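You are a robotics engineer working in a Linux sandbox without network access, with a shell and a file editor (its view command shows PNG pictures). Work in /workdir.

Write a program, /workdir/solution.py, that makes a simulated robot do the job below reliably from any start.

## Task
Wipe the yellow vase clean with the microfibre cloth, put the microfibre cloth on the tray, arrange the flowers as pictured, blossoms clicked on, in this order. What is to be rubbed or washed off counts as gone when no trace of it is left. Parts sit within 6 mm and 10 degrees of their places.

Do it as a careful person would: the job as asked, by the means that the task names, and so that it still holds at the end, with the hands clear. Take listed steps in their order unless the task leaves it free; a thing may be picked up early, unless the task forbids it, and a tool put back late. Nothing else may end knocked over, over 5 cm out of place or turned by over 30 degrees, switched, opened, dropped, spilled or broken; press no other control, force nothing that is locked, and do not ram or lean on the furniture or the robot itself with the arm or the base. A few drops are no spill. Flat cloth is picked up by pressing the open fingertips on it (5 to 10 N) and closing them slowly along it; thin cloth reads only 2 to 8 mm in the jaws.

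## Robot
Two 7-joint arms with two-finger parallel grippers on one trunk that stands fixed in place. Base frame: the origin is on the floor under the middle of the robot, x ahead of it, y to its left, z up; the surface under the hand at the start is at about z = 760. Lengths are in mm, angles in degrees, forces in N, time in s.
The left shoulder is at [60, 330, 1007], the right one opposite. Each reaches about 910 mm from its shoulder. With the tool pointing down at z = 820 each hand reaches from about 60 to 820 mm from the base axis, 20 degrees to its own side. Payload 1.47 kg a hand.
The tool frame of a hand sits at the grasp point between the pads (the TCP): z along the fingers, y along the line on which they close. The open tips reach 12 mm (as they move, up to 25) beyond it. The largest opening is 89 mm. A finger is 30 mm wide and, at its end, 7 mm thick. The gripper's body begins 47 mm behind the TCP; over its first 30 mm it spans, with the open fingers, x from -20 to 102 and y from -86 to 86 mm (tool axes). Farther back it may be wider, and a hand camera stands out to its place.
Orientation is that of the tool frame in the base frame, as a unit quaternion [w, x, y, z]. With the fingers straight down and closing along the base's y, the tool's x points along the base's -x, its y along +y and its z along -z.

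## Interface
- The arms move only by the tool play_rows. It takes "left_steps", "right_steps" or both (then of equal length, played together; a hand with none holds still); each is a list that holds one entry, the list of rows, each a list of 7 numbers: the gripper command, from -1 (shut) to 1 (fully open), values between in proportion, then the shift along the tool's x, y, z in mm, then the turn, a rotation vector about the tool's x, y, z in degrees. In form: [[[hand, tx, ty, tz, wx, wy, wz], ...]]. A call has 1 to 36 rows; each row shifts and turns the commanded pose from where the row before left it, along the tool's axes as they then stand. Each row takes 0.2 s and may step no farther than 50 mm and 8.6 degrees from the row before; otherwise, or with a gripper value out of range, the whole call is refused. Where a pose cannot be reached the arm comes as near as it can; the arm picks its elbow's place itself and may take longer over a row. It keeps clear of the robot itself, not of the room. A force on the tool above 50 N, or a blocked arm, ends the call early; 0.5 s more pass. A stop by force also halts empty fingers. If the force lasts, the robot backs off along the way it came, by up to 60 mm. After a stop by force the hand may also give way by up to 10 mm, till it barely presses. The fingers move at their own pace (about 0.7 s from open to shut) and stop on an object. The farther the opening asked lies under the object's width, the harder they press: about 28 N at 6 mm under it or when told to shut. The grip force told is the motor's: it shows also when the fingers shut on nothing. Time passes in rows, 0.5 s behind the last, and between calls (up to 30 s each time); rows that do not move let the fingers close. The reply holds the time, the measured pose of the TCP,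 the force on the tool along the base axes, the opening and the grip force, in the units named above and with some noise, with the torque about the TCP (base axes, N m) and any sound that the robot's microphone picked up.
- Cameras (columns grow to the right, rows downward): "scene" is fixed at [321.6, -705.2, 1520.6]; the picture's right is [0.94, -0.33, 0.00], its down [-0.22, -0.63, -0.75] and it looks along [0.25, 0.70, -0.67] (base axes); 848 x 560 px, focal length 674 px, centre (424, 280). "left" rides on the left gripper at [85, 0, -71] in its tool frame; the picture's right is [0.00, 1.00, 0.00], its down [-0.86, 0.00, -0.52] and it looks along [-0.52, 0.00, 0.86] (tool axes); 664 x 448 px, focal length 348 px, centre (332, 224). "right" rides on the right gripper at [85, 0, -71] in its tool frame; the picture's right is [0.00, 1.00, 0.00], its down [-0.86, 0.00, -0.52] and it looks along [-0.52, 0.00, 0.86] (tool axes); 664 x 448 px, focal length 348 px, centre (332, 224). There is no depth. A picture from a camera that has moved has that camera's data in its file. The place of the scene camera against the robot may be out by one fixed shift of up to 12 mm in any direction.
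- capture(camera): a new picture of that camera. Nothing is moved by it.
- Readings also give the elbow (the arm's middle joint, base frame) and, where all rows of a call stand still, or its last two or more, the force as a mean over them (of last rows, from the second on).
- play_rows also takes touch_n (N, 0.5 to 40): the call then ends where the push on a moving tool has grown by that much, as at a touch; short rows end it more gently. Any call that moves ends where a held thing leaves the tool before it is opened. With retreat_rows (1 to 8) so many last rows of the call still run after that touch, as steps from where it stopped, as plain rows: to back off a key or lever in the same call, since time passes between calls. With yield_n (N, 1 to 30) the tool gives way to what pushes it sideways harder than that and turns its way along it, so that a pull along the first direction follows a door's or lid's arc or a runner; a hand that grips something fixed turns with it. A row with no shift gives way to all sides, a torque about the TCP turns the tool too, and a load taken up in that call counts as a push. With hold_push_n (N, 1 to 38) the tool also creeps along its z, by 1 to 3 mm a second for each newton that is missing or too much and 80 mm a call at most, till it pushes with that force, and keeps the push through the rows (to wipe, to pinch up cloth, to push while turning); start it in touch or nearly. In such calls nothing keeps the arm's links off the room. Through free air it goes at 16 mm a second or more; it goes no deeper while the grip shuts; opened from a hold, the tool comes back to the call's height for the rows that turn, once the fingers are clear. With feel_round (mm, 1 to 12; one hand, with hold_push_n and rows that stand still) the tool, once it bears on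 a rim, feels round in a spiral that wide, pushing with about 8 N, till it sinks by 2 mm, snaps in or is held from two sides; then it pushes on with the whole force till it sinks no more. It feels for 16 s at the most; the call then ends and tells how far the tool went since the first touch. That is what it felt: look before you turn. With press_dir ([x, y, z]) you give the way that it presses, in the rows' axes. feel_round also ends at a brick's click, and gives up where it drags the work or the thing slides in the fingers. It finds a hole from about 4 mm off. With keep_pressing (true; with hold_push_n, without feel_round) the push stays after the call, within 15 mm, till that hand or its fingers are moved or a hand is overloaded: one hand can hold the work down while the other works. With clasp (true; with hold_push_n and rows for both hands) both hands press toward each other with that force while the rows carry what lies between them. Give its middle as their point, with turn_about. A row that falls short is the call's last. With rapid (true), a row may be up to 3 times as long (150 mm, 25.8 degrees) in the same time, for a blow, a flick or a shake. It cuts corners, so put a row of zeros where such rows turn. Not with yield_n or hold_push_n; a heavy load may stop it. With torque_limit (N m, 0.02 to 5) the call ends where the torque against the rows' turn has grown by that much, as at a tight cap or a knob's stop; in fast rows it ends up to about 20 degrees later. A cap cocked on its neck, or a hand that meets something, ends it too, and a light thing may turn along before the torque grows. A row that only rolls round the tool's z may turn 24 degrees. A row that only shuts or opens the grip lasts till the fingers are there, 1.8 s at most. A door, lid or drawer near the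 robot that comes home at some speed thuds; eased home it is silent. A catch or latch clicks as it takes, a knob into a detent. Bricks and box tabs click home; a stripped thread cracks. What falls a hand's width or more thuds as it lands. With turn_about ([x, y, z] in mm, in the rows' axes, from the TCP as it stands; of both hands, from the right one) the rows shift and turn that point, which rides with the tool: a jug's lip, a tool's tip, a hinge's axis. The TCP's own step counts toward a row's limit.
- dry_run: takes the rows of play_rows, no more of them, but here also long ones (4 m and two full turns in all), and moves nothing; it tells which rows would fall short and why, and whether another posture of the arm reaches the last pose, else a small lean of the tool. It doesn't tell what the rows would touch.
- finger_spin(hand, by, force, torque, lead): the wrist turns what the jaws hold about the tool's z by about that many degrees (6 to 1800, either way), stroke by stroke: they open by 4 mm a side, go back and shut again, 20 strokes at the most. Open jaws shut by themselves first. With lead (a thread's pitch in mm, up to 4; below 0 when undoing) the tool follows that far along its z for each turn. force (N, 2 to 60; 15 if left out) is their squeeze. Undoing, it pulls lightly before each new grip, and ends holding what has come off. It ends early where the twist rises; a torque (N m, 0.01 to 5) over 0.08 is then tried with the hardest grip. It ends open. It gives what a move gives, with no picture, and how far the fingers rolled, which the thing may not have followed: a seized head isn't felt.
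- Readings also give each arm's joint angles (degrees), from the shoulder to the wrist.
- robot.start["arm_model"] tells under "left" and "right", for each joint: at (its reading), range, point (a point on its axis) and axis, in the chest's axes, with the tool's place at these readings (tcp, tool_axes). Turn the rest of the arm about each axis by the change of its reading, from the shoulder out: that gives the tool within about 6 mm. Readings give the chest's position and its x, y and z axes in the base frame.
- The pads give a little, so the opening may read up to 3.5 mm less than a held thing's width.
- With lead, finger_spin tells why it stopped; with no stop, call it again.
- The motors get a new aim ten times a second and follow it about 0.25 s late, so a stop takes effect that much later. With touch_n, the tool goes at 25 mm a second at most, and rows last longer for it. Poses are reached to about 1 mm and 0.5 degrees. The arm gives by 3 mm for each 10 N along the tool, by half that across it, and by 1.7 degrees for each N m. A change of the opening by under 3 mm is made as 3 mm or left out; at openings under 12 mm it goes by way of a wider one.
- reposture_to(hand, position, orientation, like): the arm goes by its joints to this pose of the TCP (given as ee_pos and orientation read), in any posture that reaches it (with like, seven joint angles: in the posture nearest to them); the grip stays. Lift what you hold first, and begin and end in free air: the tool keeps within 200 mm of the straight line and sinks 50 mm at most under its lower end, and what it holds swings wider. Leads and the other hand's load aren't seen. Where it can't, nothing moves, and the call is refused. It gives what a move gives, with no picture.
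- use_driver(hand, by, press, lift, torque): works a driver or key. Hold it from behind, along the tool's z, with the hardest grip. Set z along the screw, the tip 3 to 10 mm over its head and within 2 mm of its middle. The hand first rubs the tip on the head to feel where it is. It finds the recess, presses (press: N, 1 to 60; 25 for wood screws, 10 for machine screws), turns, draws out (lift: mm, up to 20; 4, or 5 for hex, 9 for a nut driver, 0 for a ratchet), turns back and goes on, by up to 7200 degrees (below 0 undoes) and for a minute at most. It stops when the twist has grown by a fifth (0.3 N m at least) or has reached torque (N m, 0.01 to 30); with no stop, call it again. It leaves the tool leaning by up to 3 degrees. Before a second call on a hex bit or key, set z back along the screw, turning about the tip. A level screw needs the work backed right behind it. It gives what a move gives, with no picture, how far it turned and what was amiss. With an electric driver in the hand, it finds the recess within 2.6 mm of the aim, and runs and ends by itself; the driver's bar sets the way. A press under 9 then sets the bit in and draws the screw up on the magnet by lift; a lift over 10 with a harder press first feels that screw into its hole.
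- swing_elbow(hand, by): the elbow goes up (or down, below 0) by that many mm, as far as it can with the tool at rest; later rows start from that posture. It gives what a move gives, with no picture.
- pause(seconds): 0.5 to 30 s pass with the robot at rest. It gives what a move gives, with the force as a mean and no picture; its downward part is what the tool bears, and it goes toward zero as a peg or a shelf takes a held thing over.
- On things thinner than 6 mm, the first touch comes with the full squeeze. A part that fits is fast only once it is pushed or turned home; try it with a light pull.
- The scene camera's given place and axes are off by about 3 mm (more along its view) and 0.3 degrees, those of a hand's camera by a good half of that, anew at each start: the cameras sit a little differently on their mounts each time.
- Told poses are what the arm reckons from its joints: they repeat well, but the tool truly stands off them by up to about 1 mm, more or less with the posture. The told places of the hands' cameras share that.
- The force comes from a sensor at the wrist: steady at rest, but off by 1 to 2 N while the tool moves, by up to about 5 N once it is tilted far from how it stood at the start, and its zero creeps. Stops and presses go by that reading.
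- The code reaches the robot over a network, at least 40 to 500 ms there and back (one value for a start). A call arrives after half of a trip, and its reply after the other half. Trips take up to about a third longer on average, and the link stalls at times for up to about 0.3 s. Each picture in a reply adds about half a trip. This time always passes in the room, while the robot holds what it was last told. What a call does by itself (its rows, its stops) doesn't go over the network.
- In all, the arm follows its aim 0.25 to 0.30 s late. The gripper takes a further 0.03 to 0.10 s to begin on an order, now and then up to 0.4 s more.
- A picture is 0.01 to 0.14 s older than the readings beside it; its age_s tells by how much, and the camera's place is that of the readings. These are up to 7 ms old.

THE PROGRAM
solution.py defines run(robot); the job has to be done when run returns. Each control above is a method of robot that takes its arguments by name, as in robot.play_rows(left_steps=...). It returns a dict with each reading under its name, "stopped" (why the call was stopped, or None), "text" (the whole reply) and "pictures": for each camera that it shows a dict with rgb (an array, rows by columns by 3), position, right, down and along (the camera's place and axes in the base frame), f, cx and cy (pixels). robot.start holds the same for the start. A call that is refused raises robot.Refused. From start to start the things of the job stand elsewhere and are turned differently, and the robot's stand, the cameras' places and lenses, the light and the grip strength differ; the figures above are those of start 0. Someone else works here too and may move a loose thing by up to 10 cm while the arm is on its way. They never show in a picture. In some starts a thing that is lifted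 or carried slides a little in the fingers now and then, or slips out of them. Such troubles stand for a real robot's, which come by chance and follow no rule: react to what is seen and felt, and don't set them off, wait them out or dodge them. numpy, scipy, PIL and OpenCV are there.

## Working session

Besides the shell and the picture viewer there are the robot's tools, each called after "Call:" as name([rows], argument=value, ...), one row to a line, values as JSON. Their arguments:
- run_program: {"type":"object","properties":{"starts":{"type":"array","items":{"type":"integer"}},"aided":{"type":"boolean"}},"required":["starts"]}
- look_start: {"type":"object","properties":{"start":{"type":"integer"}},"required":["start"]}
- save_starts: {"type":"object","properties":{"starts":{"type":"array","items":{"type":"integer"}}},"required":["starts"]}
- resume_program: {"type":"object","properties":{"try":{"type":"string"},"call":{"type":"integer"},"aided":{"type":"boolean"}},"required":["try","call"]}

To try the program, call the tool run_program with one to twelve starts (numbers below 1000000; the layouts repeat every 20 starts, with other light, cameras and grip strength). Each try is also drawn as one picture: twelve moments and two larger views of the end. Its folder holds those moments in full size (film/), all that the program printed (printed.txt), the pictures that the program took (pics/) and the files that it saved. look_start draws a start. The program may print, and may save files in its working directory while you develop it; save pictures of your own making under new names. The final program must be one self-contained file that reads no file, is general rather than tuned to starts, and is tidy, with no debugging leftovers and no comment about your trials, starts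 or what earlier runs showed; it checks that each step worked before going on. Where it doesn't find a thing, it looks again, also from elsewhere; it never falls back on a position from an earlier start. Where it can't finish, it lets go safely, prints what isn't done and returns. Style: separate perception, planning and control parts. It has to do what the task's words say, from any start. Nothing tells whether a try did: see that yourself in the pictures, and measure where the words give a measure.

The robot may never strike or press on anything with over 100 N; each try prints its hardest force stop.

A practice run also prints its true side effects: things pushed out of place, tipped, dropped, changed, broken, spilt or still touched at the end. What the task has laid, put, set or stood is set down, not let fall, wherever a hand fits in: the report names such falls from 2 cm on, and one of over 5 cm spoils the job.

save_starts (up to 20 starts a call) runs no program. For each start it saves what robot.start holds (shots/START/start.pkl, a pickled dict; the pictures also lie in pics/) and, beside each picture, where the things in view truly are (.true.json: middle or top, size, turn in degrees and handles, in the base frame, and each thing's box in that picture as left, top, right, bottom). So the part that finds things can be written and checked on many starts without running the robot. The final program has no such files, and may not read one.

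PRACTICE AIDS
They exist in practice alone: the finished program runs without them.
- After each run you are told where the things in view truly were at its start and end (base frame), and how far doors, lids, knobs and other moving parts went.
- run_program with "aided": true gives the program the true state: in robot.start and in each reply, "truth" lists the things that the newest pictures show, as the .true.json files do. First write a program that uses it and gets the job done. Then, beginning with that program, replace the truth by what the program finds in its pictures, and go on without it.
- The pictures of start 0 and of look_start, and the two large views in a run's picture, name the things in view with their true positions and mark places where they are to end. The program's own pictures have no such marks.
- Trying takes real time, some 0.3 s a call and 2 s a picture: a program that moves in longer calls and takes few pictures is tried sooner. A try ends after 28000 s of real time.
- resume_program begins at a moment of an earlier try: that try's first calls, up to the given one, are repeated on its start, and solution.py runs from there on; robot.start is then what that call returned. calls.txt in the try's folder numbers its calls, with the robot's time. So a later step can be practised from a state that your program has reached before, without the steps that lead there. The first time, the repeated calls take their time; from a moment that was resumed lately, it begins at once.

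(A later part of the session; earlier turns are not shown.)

```bash
cd /workdir; wc -l src/*.py; cat src/h_job.py
```

```text
   146 src/a_head.py
   122 src/b_shapes.py
   654 src/c_see.py
   245 src/d_plan.py
   512 src/e_scene.py
   139 src/f_arm.py
   190 src/g_cell.py
   547 src/h_job.py
  2555 total
# =============================================================================
# Control: wiping the vase
# =============================================================================
class Wiper:
    """Wipes the vase with one hand while the other one holds it, and lays the cloth on the tray."""

    MARK, TRACE = 40.0, 5.0  # mm2 of stain that count as a mark, and as a trace of one

    def __init__(self, cell):
        self.cell, self.clean, self.cloth_away = cell, False, False
        self.turned = 0.0   # how far the vase has been turned
        self.wiped = None   # the mark as it lay before that
        self.passes = 0

    def advance(self):
        """Do the next thing that is left of the wiping."""
        for arm in self.cell.arms.values():
            if arm.held:
                return self.lay_cloth(arm)
        if self.clean:
            back = np.clip(wrap(VASE_FRONT - self.wiped.azimuth), -20, 20) - self.turned if self.wiped else 0.0
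            return self.turn_vase(back) if abs(back) > 1 else self.check_cloth()
        mark = self.find_trace() if self.passes else self.inspect()
        self.clean = mark is None
        if mark:
            self.wiped = self.wiped or replace(mark, azimuth=mark.azimuth - self.turned)
            hold, start, wipe = self.cell.planner().wipe(mark)
            turning = wrap(wipe.facing - mark.azimuth)
            return self.turn_vase(turning) if abs(turning) > 1 else self.rub(hold, start, wipe)
        return None

    def watch_vase(self, views, azimuth):
        """Add a view of the vase from about that side, and find the vase in the views."""
        cell, scene = self.cell, self.cell.scene
        arm = cell.face(origin(scene.vase) + 75 * Z, azimuth, 45, 230)
        if arm:
            views.append(cell.look(arm, origin(scene.vase)))
            place, score = find_vase(views, origin(scene.vase))
            if score < FAINT:
                raise Lost("the vase is not where it was seen")
            scene.vase = place

    def inspect(self):
        """Look at the vase from one side after the other till a whole mark shows; gives that mark."""
        views, mark = [], None
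        for offset in (25, -25, 70, -70, 125, -125, 180):
            self.watch_vase(views, (self.wiped.azimuth + self.turned if self.wiped else 180.0) + offset)
            mark, seen = find_mark(views, self.cell.scene.vase, self.MARK)
            if mark and len(views) > 1 and covered(seen, mark):
                break
        return mark

    def find_trace(self):
        """What is left of the mark that was wiped, or None."""
        views, mark = [], replace(self.wiped, azimuth=self.wiped.azimuth + self.turned)
        for offset in (20, -20, 0, 45, -45):
            self.watch_vase(views, mark.azimuth + offset)
            trace, seen = find_mark(views, self.cell.scene.vase, self.TRACE, mark)
            if len(views) > 1 and covered(seen, mark):
                return trace
        raise Trouble("the wiped spot is not seen")

    def hold_vase(self, arm, plan):
        """Take the vase by its rim."""
        cell, scene = self.cell, self.cell.scene
        cell.travel(arm, plan.joints)
        place, score = fit([cell.look(arm, origin(scene.vase))], VASE_LOOK, scene.vase, (2, 2, 0, 0, 0, 0))
        if score < FAINT:
            raise Lost("the vase is not where it was seen")
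        tool, scene.vase = shifted(plan.tool, origin(place) - origin(scene.vase)), place
        arm.go(backed(tool, 25))
        if arm.touch(tool, 5, step=5):
            raise Lost("the hand meets the vase too soon")
        if not VASE_RIM_WIDTHS[0] < arm.grip(0) < VASE_RIM_WIDTHS[1]:
            self.let_go(arm)
            raise Lost("the vase's rim is not in the fingers")

    @staticmethod
    def let_go(arm):
        arm.grip(FULL_OPENING)
        arm.refuge = backed(arm.aim, HOVER)
        arm.go(arm.refuge)

    def turn_vase(self, turning):
        """Turn the vase where it stands."""
        cell = self.cell
        for share in (1, 0.5, 0.25):
            plan = cheapest(cell.planner().rim(side, share * turning) for side in SIDES)
            if plan:
                break
        else:
            raise Trouble("the vase cannot be turned")
        arm = cell.call(plan.side)
        arm.grip(FULL_OPENING)
        self.hold_vase(arm, plan)
        axis, start = pose(origin(cell.scene.vase)), arm.tool
        try:
            arm.go(*(axis @ turn(Z, np.linspace(0, share * turning, 11)[1:]) @ inverse(axis) @ arm.aim))
        finally:
            self.turned += azimuth_of(carry(pose(axes=arm.tool[:3, :3] @ start[:3, :3].T), X))
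            self.let_go(arm)

    def rub(self, hold, start, wipe):
        """Rub over the mark with the cloth, harder at each pass, while the other hand holds the vase."""
        cell, height = self.cell, wipe.mark.height
        hand, keeper = cell.call(start.side), cell.arms[hold.side]
        keeper.grip(FULL_OPENING)
        self.pinch_cloth(hand)
        cell.travel(hand, start.joints)
        self.hold_vase(keeper, hold)
        try:
            wipe.foot = origin(cell.scene.vase)
            hand.go(wipe.ready(), wipe.tool(0, height, 38))
            if not hand.touch(wipe.tool(0, height, 0), 3, step=5):
                raise Trouble("the cloth does not meet the vase")
            offset = dot(origin(hand.tool) - origin(wipe.tool(0, height, 0)), heading(wipe.facing, 15))
            depth, self.passes = min(3 + 2 * self.passes, 9), self.passes + 1
            if not hand.move(*wipe.strokes((-1, 0, 1), offset - depth),
                             *wipe.strokes((0.5, 1.5, -0.5, -1.5, 0), offset - depth - 2),
                             wipe.tool(0, height, offset + 20), hand.refuge):
                raise Trouble(f"the wiping hand was stopped: {hand.stopped}")
        finally:
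            cell.withdraw(hand)
            self.let_go(keeper)

    def pinch_cloth(self, arm):
        cell, scene = self.cell, self.cell.scene
        arm.grip(BY_FOLD.opening)
        for _ in range(5):
            if scene.cloth is None:
                break
            toward = unit((arm.kinematics.points[0] - scene.cloth) * (1, 1, 0))
            points = scene.cloth + np.outer((0, 12, 24), toward) + (scene.ground.height(scene.cloth) - TABLE_Z) * Z
            plan = cell.planner().cloth(arm.side, points)
            if plan is None:
                raise Trouble("the cloth is out of reach")
            cell.travel(arm, plan.joints)
            before, scene.cloth = scene.cloth, find_cloth([cell.look(arm, scene.cloth)])[0]
            if scene.cloth is None or norm(scene.cloth - before) > 12:
                continue
            arm.go(shifted(plan.tool, 22 * Z))
            if arm.touch(shifted(plan.tool, -16 * Z), 4, step=5):
                commands = [*(2 * np.linspace(52, 4, 7) / FULL_OPENING - 1), -1]
                arm.play([[command, 0, 0, 0, 0, 0, 0] for command in commands], hold_push_n=7)
                arm.command, arm.aim = -1.0, arm.tool
                arm.go(arm.refuge)
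                if BY_FOLD.widths[0] < arm.opening < BY_FOLD.widths[1]:
                    arm.held, scene.cloth = Held(Part("cloth", pose(30 * Z)), BY_FOLD), None
                    return
            arm.go(arm.refuge, opening=BY_FOLD.opening)
        raise Lost("the cloth is not picked up")

    def lay_cloth(self, arm):
        cell, scene = self.cell, self.cell.scene
        points = carry(scene.ground.tray, np.array([(-15, 0, 5), (-30, 15, 5), (-50, 30, 5), (-75, 45, 5)], float))
        plan = cell.planner().cloth(arm.side, points)
        if plan is None:
            raise Trouble("the tray is out of reach")
        cell.travel(cell.call(arm.side), plan.joints)
        arm.go(shifted(plan.tool, 22 * Z), step=30)
        arm.touch(shifted(plan.tool, -5 * Z), 3, step=5)
        scene.cloth = origin(arm.release().place) * (1, 1, 0) + TABLE_Z * Z
        arm.go(arm.refuge)

    def check_cloth(self):
        """Make sure that the cloth lies on the tray, and pick it up if it does not."""
        cell, scene = self.cell, self.cell.scene
        arm = cell.face(origin(scene.ground.tray), 170, 65, 330)
        scene.cloth = find_cloth([cell.look(arm)])[0] if arm else scene.cloth
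        if scene.cloth is None:
            raise Lost("the cloth is not seen")
        self.cloth_away = (np.abs(carry(inverse(scene.ground.tray), scene.cloth))[:2]
                           < TRAY_SIZE[:2] / 2 - CLOTH_RADIUS).all()
        if not self.cloth_away:
            plan = cheapest(cell.planner().cloth(side, scene.cloth[None]) for side in SIDES)
            if plan is None:
                raise Trouble("the cloth is out of reach")
            self.pinch_cloth(cell.call(plan.side))


# =============================================================================
# Control: building the posy
# =============================================================================
class Florist:
    """Mounts the holder, the sprigs and the blossoms."""

    def __init__(self, cell):
        self.cell, self.reviewed = cell, False
        self.unheard = set()  # tubes whose blossoms were pressed on without a click

    def advance(self, kind, tube):
        """Do the next thing that brings a part of that kind to its tube."""
        cell = self.cell
        arm = next((arm for arm in cell.arms.values() if arm.held), None)
        if arm is None:
            return self.pick(kind, tube)
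        if arm.held.part.kind == kind and arm.held.grip.use == "pass":
            plan = cell.planner().show(arm.side, arm.held, tube)
            if plan:
                return self.hand_over(arm, plan, tube)
        elif arm.held.part.kind == kind and arm.held.grip.use == "mount":
            plan = cell.planner().put(arm.side, arm.held, tube)
            if plan:
                cell.travel(cell.call(arm.side), plan.joints)
                return {"holder": self.seat, "sprig": self.plant}.get(kind, self.click)(arm, plan, tube)
        return self.set_down(arm)

    def pick(self, kind, tube):
        """Take up the handiest part of that kind, unless a closer look calls for another plan."""
        cell, scene = self.cell, self.cell.scene
        parts = [part for part in scene.loose if part.kind == kind]
        first = cell.planner().pick(parts, tube) if parts else None
        if first is None:
            raise Lost(f"no {NAMES[kind]} is seen within reach")
        arm, part = cell.call(first.side), first.part
        arm.grip(first.grip.opening)
        cell.travel(arm, first.joints)
        ahead = carry(inverse(arm.aim), part.middle())[0] - 5
        cell.relocate(views_of(cell.peek(arm, part.middle(), [(ahead, 45), (ahead, -45)])), part)
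        plan = cell.planner().pick([part], tube)
        if plan is None or plan.side != arm.side or arm.error(backed(plan.tool, HOVER)) > 80:
            return
        if plan.grip is not first.grip:
            arm.grip(plan.grip.opening)
        cell.travel(arm, plan.joints)
        look = PART_LOOKS[kind]
        if match([cell.look(arm, part.middle())], look, part.place) < 0.4 * match(part.views[-1:], look, part.place):
            return
        for other in scene.loose:  # the fingers may disturb them
            other.views = []
        scene.misses.append(plan.tool)
        self.close_in(arm, plan.tool)
        arm.seize(part, plan.grip)
        scene.misses.pop()
        scene.loose.remove(part)
        arm.refuge = shifted(arm.aim, lift_of(part))
        arm.go(arm.refuge, step=20)

    @staticmethod
    def close_in(arm, tool):
        """Bring the open fingers around a part."""
        arm.go(backed(tool, 24))
        if arm.touch(tool, 4, step=5):
            if dot(origin(tool) - origin(arm.tool), axis_of(tool)) > 3:
                raise Trouble(f"the {arm.side} fingers meet something on their way")
            arm.move(backed(arm.aim, 1))

    def hand_over(self, giver, showing, tube):
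        """Pass the sprig to the other hand, which takes it by the bud; if that fails, lay it down."""
        cell, taker = self.cell, giver.partner
        cell.park(taker)
        cell.travel(giver, showing.joints)
        taker.grip(FULL_OPENING)
        try:
            sprig = giver.load()
            plan = cell.planner().flank(taker.side, taker.hand(), sprig.place, giver.obstacles())
            if plan is None:
                raise Trouble("the bud cannot be looked at")
            sprig = find_shown(cell.flank(taker, sprig.place, plan), sprig, giver.held.grip, axis_of(giver.tool, 1))
            if sprig.score < SURE:
                raise Trouble("the bud is not made out in the hand")
            giver.held.part.place = inverse(giver.tool) @ sprig.place
            planner, fingers = cell.planner(), hand_balls(giver.held.grip.opening)
            plan = planner.take(taker.side, sprig.place, giver.kinematics.obstacles(giver.joints, fingers),
                                planner.lean_costs(taker.side, "sprig", tube))
            if plan is None:  # it has to be shown in another way
                return
            taker.grip(BY_BUD.opening)
            cell.travel(taker, plan.joints)
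            self.close_in(taker, plan.tool)
            taker.seize(sprig, BY_BUD)
        except Trouble:
            cell.withdraw(taker)
            self.set_down(giver)
            raise
        giver.release()
        taker.refuge, giver.refuge = taker.aim, backed(giver.aim, HOVER)
        giver.go(giver.refuge)

    def set_down(self, arm):
        """Set what the hand holds on a free spot of the table."""
        cell = self.cell
        if arm.held.part.kind in BLOSSOM_LOOKS:
            part = find_held([(cell.look(arm), arm.tool)], arm.held.part, arm.held.grip)
            arm.held.part = part if part.score > CLEAR else arm.held.part
        plan = cell.planner().rest(arm.side, arm.held)
        if plan is None:
            raise Trouble(f"there is no room to set the {NAMES[arm.held.part.kind]} down")
        cell.travel(cell.call(arm.side), plan.joints)
        arm.go(shifted(plan.tool, 14 * Z))
        arm.touch(shifted(plan.tool, -6 * Z), 2.5, step=3)
        cell.scene.loose.append(arm.release())
        arm.go(backed(arm.aim, 40), arm.refuge)

    def study(self, arm, target, offsets):
        """Measure how the part sits in the waiting hand; gives views of the target with that part blanked out."""
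        seen = self.cell.peek(arm, target, offsets)
        part = find_held(seen, arm.held.part, arm.held.grip)
        if part.score < CLEAR:
            self.set_down(arm)
            raise Trouble(f"the {NAMES[part.kind]} is not made out in the hand")
        arm.held.part = part
        return past_load(seen, part)

    def aim_at(self, arm, plan, tube):
        """The tool pose that mounts the part as it now sits, or None if that is far from the planned one."""
        seats = self.cell.scene.seats(arm.held.part.kind, tube)
        if arm.held.part.kind != "holder":
            seats = seats[0] @ turn(Z, np.arange(360.0))
        tool = nearest(seats @ inverse(arm.held.part.place), plan.tool)
        near = norm(origin(tool) - origin(plan.tool)) < 20 and norm(turn_between(tool, plan.tool)) < 10
        return tool if near else None

    def seat(self, arm, plan, tube):
        """Set the holder into the vase."""
        cell, scene = self.cell, self.cell.scene
        views = self.study(arm, origin(scene.vase) + 100 * Z, 55 * CROSS)
        place, score = max(fit(views, VASE_LOOK, scene.vase, (3, 3, 0, 0, 0, 0)), find_vase(views, origin(scene.vase)),
                           key=lambda found: found[1])
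        if score < FAINT:
            self.set_down(arm)
            raise Lost("the vase is not where it was seen")
        scene.vase = place
        tool = self.aim_at(arm, plan, tube)
        if tool is None:
            return
        arm.go(shifted(tool, 32 * Z))
        arm.touch(shifted(tool, -6 * Z), 4)
        if dot(origin(arm.tool) - origin(tool), Z) > 5:
            raise Trouble("the holder catches on the vase's rim")
        holder = arm.release()
        arm.refuge = backed(arm.aim, HOVER)
        arm.go(arm.refuge)
        holder = refit_part(views_of(cell.peek(arm, holder.middle(), 40 * CROSS[::2])), holder)
        if holder.score < CLEAR:
            raise Lost("the holder is not seen in the vase")
        if abs(origin(holder.place)[2] - TABLE_Z - HOLDER_SEAT) > 5 or angle_between(axis_of(holder.place), Z) > 7:
            scene.loose.append(holder)
            raise Trouble("the holder does not sit straight")
        scene.put_holder(holder.place)

    @staticmethod
    def feel_in(arm, tool, out, depth, offsets, force):
        """Bring a peg and its hole together along the direction out, trying the sideways offsets in turn.

        At the tool pose they are home, so deep inside each other. A stop at the hole's rim calls for
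        the next offset; any other stop, or none, means that the aim is far off.
        """
        across = frame(np.zeros(3), out, axis_of(tool, 0))[:3, :2]
        for offset in offsets @ across.T:
            start, goal = shifted(tool, offset + (depth + 5) * out), shifted(tool, offset - 7 * out)
            arm.go(start)
            met = arm.touch(goal, force, step=force)  # the lighter the touch, the shorter the rows
            short = dot(origin(arm.tool) - origin(tool), out)
            if met and short < min(depth / 2, 5):
                return
            arm.move(start, step=20)
            if not met or short < depth - 6:
                break
        raise Trouble(f"the {NAMES[arm.held.part.kind]} does not find its seat")

    def plant(self, arm, plan, tube):
        """Stick the sprig's stem into its tube."""
        cell, scene = self.cell, self.cell.scene
        if not cell.follow_posy(self.study(arm, origin(scene.holder), 55 * CROSS)):
            self.set_down(arm)
            raise Lost("the holder is not where it was seen")
        tool, seat = self.aim_at(arm, plan, tube), scene.seats("sprig", tube)[0]
        if tool is None:
            return
        self.feel_in(arm, tool, axis_of(seat), SPRIG_SINKS, 2.5 * PROBES[:5], 3.0)
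        arm.release()
        scene.sprigs[tube] = inverse(scene.holder) @ seat
        arm.refuge = backed(arm.aim, 40)
        arm.go(arm.refuge)
        self.review(arm, [tube])

    def click(self, arm, plan, tube):
        """Press the blossom onto the peg of its sprig."""
        cell, scene = self.cell, self.cell.scene
        views = self.study(arm, carry(scene.sprig(tube).place, BUD_TOP * Z), 35 * CROSS)
        if not self.follow(views, tube):
            cell.follow_posy(views)
            if not self.follow(views, tube, SURE):
                self.set_down(arm)
                self.review([tube])
                raise Trouble("the bud is not seen from the hand")
        tool, sprig = self.aim_at(arm, plan, tube), scene.sprig(tube).place
        if tool is None:
            return
        arm.heard = ""
        self.feel_in(arm, tool, axis_of(sprig), PEG_SINKS, 1.6 * PROBES, 2.0)
        clicked = self.press_home(arm, tube, (15, 18))
        arm.release()
        scene.blossoms.add(tube)
        arm.refuge = backed(arm.aim, 40)
        arm.go(arm.refuge)
        self.review(arm, [tube])
        if not clicked:
            self.nudge(tube)

    def press_home(self, arm, tube, forces):
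        """Press on the blossom with one force after the other; tells whether it has clicked."""
        scene = self.cell.scene
        # Aimed at the vase's belly, the push tips neither the holder nor the vase.
        push = origin(scene.vase) + 55 * Z - carry(scene.sprig(tube).place, BUD_TOP * Z)
        for force in forces:
            if "snap" not in arm.heard:
                arm.press(force, push)
        return "snap" in arm.heard

    def nudge(self, tube):
        """Press a blossom that has not clicked with the shut fingertips, which cannot slide on it."""
        cell = self.cell
        self.unheard.add(tube)
        plan = cheapest(cell.planner().nudge(side, tube) for side in SIDES)
        if plan:
            arm = cell.call(plan.side)
            cell.travel(arm, plan.joints)
            arm.grip(0)
            arm.heard = ""
            arm.go(backed(plan.tool, 4))
            if arm.touch(backed(plan.tool, -14), 2, step=2) and self.press_home(arm, tube, (20, 26)):
                self.unheard.remove(tube)
            arm.go(arm.refuge)
            self.review(arm, [tube])

    def follow(self, views, tube, look=BUD_LOOK, least=SURE_OF_BUD):
        """Whether the views show the blossom of that tube in its place, or else its bud; notes how the sprig leans."""
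        scene = self.cell.scene
        seat = scene.seats("sprig", tube)[0]
        if tube in scene.blossoms:
            place = find_crowned(views, blossom_colour(tube), seat)
        else:
            place = find_planted(views, look, seat, least)
        if place is not None:
            scene.sprigs[tube] = inverse(scene.holder) @ place
        return place is not None

    def seek(self, tube):
        """Look from other places for what was last mounted in the tube; strike it off if it is not there."""
        cell, scene = self.cell, self.cell.scene
        for azimuth in (180, 110, 250):
            sprig, views = scene.sprig(tube).place, []
            if tube in scene.blossoms or azimuth != 180:
                arm = cell.face(carry(sprig, BUD_TOP * Z), azimuth, 70 if tube in scene.blossoms else 25, 200)
                plan = arm and Plan(arm.side, arm.aim, arm.joints, 0.0)
            else:
                plan = cheapest(cell.planner().flank(side, arm.hand(), sprig) for side, arm in cell.arms.items())
            if plan:
                views = cell.flank(cell.call(plan.side), sprig, plan)
                if self.follow(views, tube, TOP_LOOK, SURE) or (cell.follow_posy(views)
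                                                                and self.follow(views, tube, TOP_LOOK, SURE)):
                    return
        if tube in scene.blossoms:
            scene.blossoms.remove(tube)
        else:
            del scene.sprigs[tube]
        raise Lost("a flower is not seen in its place")

    def review(self, arm, tubes):
        """Make sure of what was last mounted in the tubes: from the waiting hand, and then from elsewhere."""
        target = np.mean([carry(self.cell.scene.sprig(tube).place, BUD_TOP * Z) for tube in tubes], axis=0)
        views = views_of(self.cell.peek(arm, target, 35 * CROSS[:3])) if arm else []
        for tube in tubes:
            if not (views and self.follow(views, tube)):
                self.seek(tube)


# =============================================================================
# Control: the job
# =============================================================================
class Job:
    """Takes the steps in their order, and recovers from troubles as long as there is hope."""

    def __init__(self, robot):
        self.cell = Cell(robot)
        self.wiper, self.florist = Wiper(self.cell), Florist(self.cell)
        self.lost, self.checked = True, False

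    def next_step(self):
        """The name of the first step that is not done and the call that takes it further, or None."""
        if not self.wiper.cloth_away:
            return "wiping", self.wiper.advance
        for step in self.cell.scene.steps_left():
            return step, lambda: self.mount(*step)
        return None if self.checked else ("check", self.check)

    def mount(self, kind, tube):
        scene = self.cell.scene
        idle = not any(arm.held for arm in self.cell.arms.values())
        if idle and self.cell.fresh != kind and not any(part.kind == kind and part.score > SURE for part in scene.loose):
            self.cell.survey()  # what lay over the part may be gone by now
        self.florist.advance(kind, tube)

    def check(self):
        """Look whether all still holds."""
        scene = self.cell.scene
        self.florist.review(self.cell.face(carry(scene.sprig(0).place, BUD_TOP * Z), 180, 70, 200), sorted(scene.blossoms))
        self.wiper.check_cloth()
        self.checked = self.wiper.cloth_away

    def work(self):
        calls, troubles = collections.Counter(), collections.Counter()
        while self.next_step():
            name, advance = self.next_step()
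            calls[name] += 1
            if calls[name] > 30 or troubles[name] > 7:
                return
            try:
                for arm in self.cell.arms.values():
                    self.cell.withdraw(arm)
                if self.lost:
                    self.cell.survey()
                    self.lost = False
                advance()
            except Trouble as trouble:
                print(f"Trouble: {trouble}.")
                self.lost |= isinstance(trouble, Lost)
                troubles[name] += 1

    def finish(self):
        """Put down whatever a hand still holds and take the hands away."""
        for arm in self.cell.arms.values():
            for _ in range(3):
                try:
                    self.cell.withdraw(arm)
                    if arm.held:
                        (self.wiper.lay_cloth if arm.held.grip is BY_FOLD else self.florist.set_down)(arm)
                    self.cell.park(arm)
                    break
                except Trouble as trouble:
                    print(f"Trouble: {trouble}.")

    def report(self):
        scene = self.cell.scene
        left = ["wiping the vase"] * (not self.wiper.clean) + ["the cloth on the tray"] * (not self.wiper.cloth_away)
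        left += [f"mounting a {NAMES[kind]}" for kind, _ in scene.steps_left()] if scene else ["the posy"]
        left += [f"the click of a {NAMES[blossom_colour(tube)]}" for tube in self.florist.unheard]
        print("Not done: " + "; ".join(left) + "." if left else "Done.")


def run(robot):
    job = Job(robot)
    job.work()
    job.finish()
    job.report()
```

```bash
cd /workdir; cat src/g_cell.py
```

```text
# =============================================================================
# Control: both arms in the scene
# =============================================================================
# Where each hand's camera stands for a survey, and the spot of the table that it looks at.
SURVEY = {"left": [((400, 300), (350, 280)), ((640, 260), (670, 270)), ((620, 40), (620, 40)), ((380, 60), (310, 60))],
          "right": [((340, -120), (280, -120)), ((580, -130), (580, -130)), ((570, -340), (570, -340)),
                    ((340, -340), (290, -370))]}
SURVEY_HEIGHT = 1200.0
CROSS = np.array([(0, 1), (1, 0), (0, -1), (-1, 0)], float)  # ways for a hand to step aside, along its x and y
PROBES = np.vstack([(0, 0), CROSS[[1, 3, 0, 2]], 1.1 * np.array([(1, 1), (-1, -1), (1, -1), (-1, 1)]), 2 * CROSS[1::2]])


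def views_of(seen):
    return [view for view, _ in seen]


def past_load(seen, part):
    """The views of a hand, without the part that sits so in its fingers."""
    return [view.without(part_pieces([Part(part.kind, tool @ part.place)])) for view, tool in seen]


class Cell:
    """Gets the arms about the table and keeps the scene up to date."""

    def __init__(self, robot):
        self.robot, self.scene, self.surveys = robot, None, 0
        self.fresh = None  # the kind of part that was next to be mounted at the last survey
        self.arms = {side: Arm(robot, side) for side in SIDES}
        self.arms["left"].partner, self.arms["right"].partner = self.arms["right"], self.arms["left"]

    def planner(self):
        return Planner(self.scene, {side: arm.kinematics for side, arm in self.arms.items()},
                       {side: arm.joints for side, arm in self.arms.items()})

    def reach(self, arm):
        things = self.scene.obstacles() if self.scene else UNSEEN_TABLE
        return Reach(arm.kinematics, arm.hand(), things + arm.partner.obstacles())

    def travel(self, arm, joints):
        arm.parked = False
        beyond_table = (lambda points: self.scene.ground.inside(points) < 40) if arm.held else None
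        reach = self.reach(arm)
        stops = reach.path(arm.joints, joints, 25, beyond_table) or reach.path(arm.joints, joints, 10, beyond_table)
        if stops is None:
            raise Trouble(f"the {arm.side} arm finds no clear path")
        for stop in stops:
            arm.swing(stop)

    def park(self, arm):
        if not arm.parked:
            self.travel(arm, parked(arm.kinematics, arm.side))
            arm.parked = True

    def call(self, side):
        """The arm of that side, with the other one out of its way."""
        self.park(self.arms[side].partner)
        return self.arms[side]

    def look(self, arm, target=None):
        """A view from the hand, without its fingers and without the other arm where that is before the target."""
        picture = self.robot.capture(camera=arm.side)["pictures"][arm.side]
        (centres,), radii = arm.partner.kinematics.balls(arm.partner.joints, hand_balls(arm.partner.opening))
        depths = (centres - picture["position"]) @ picture["along"]
        limit = np.inf if target is None else (target - picture["position"]) @ picture["along"]
        balls = np.column_stack([centres, radii])[(depths > radii) & (depths < limit)]
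        return View(picture, [carry(arm.tool, piece) for piece in finger_pieces(arm.opening)] + ball_pieces(balls))

    def peek(self, arm, target, offsets):
        """Views of the target with their tool poses: from about these offsets of the hand, and from where it waits."""
        reach, here, seen = self.reach(arm), arm.aim, []
        least = min(12.0, reach.gap(arm.joints)[0] - 1)
        x_shares, backs, y_shares = grid((1, 0.5, 0), (0, 25, 60), (1, 0.6))
        for x, y in offsets:
            steps = np.stack([x * x_shares, y * y_shares, -backs], 1)
            stages = [here @ pose(share * steps) for share in (0.35, 0.7, 1)]
            feasible = np.isfinite(reach.rate(stages, least, arm.joints)[1]) & (norm(steps[:, :2]) > 0)
            if feasible.any():
                arm.head_for(*[here] * bool(seen), stages[-1][feasible.argmax()])
                seen.append((self.look(arm, target), arm.tool))
        arm.go(here)
        seen.append((self.look(arm, target), arm.tool))
        return seen

    def face(self, target, azimuth, elevation, distance):
        """Bring the camera that gets there best to see the target from about that direction; gives its arm or None."""
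        plan = cheapest(self.planner().view(side, arm.hand(), target, azimuth, elevation, distance)
                        for side, arm in self.arms.items())
        if plan is None:
            return None
        arm = self.call(plan.side)
        self.travel(arm, plan.joints)
        return arm

    def flank(self, arm, sprig, plan):
        """Views of the sprig's top from around the planned place beside it, with the hand's load blanked out."""
        self.travel(arm, plan.joints)
        seen = self.peek(arm, carry(sprig, BUD_TOP * Z), 55 * CROSS[:3])
        return past_load(seen, arm.held.part) if arm.held else views_of(seen)

    def overview(self):
        """Views of the whole table from above; each time from somewhere else."""
        shift, views = 55 * heading(130.0 * self.surveys) * (self.surveys > 0), []
        self.surveys += 1
        for side, stations in SURVEY.items():
            arm = self.call(side)
            for station, spot in stations:
                position = shift + (*station, SURVEY_HEIGHT)
                ahead = unit((position - arm.kinematics.points[0]) * (1, 1, 0)) + X
                sight = np.array([*spot, TABLE_Z]) + shift - position
                tools = shifted(frame(position, sight, np.cross(sight, ahead)) @ inverse(CAMERA_IN_TOOL), along(0, 40))
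                joints, strain = self.reach(arm).rate([tools], 20)
                if np.isfinite(strain).any():
                    self.travel(arm, joints[np.isfinite(strain).argmax()])
                    views.append(self.look(arm))
        return views

    def survey(self):
        """Look over the table and find all that is not mounted yet."""
        views = self.overview()
        scene = self.scene or Scene(None, None)
        scene.ground = Ground.find(views, scene.ground)
        if scene.holder is None:
            place, score = find_vase(views)
            if score < CLEAR:
                raise Trouble("the vase is not seen")
            scene.vase = place
        else:
            self.follow_posy(views)
        scene.cloth, scene.loose, self.scene = find_cloth(views)[0], [], scene
        kinds = [kind for kind, _ in scene.steps_left()]
        self.fresh = next(iter(kinds), None)
        for kind in dict.fromkeys(kinds):
            found = find_parts(blanked(views, scene.covers(kind)), kind, scene.spots_for(kind, 4),
                               kinds.count(kind) + (kind != "holder"))
            scene.loose += map(scene.ground.settle, found)
            views = blanked(views, part_pieces(found[:kinds.count(kind)]))

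    def follow_posy(self, views):
        """Find the holder in the vase anew, at its place or nearby; tells whether it was found."""
        scene = self.scene

        def near(holder):
            flowers = part_pieces(replace(scene, holder=holder).flowers())
            return fit(blanked(views, flowers), HOLDER_LOOK, holder, (2.5, 2.5, 1, 0, 0, 3), 25)

        place, score = near(scene.holder)
        if score < SURE:
            for part in find_parts(views, "holder", spots(4, origin(scene.vase), 130) + HOLDER_SEAT * Z, 1):
                seat = origin(part.place) * (1, 1, 0) + origin(scene.holder) * Z
                other = near(nearest(frame(seat, Z, axis_of(part.place, 0)) @ turn(Z, (0, 90, 180, 270)), scene.holder))
                place, score = other if other[1] > score + 0.05 else (place, score)
        if score > (CLEAR if norm(origin(place) - origin(scene.holder)) > 10 else SURE):
            scene.put_holder(place)
        return score > CLEAR

    def relocate(self, views, part):
        """Find the loose part anew in close views, at its place or nearby."""
        scene = self.scene
        others = [other for other in scene.loose if other is not part and other.score > CLEAR
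                  and norm(other.middle() - part.middle()) > 15]
        stand, score = fit(views, STAND_LOOK, scene.ground.stand, (4, 4, 0, 0, 0, 1.5))
        if score > SURE:
            scene.ground.stand = stand
        views = blanked(views, scene.covers(part.kind) + part_pieces(others))
        stayed = refit_part(views, part)
        for radius in (24, 132):
            found = find_parts(views, part.kind, scene.spots_for(part.kind, 3, part.middle(), radius), 1)
            best = max([stayed, *found], key=lambda candidate: candidate.score)
            if best.score > CLEAR:
                break
        else:
            scene.loose.remove(part)
            raise (Lost if part.score > CLEAR else Trouble)(f"the {NAMES[part.kind]} is not where it was seen")
        if part.views and stayed.score > max(CLEAR, best.score - 0.08):  # the earlier close views still hold
            views = part.views + views
            best = refit_part(views, part)
        socket = scene.ground.socket_of(best)
        if socket is not None:  # from above, the leaves hide all but the bud
            leaning = find_planted(views, BUD_LOOK, socket, SURE_OF_BUD)
            best.place = socket if leaning is None else leaning
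        part.place, part.score, part.views = scene.ground.settle(best).place, best.score, views[-9:]

    @staticmethod
    def withdraw(arm):
        """Draw the hand back to where it last was in free air."""
        if arm.error(arm.refuge) > 5:
            arm.aim = arm.tool
            arm.move(arm.refuge, step=20, opening=None if arm.held else max(arm.opening, 14))
```

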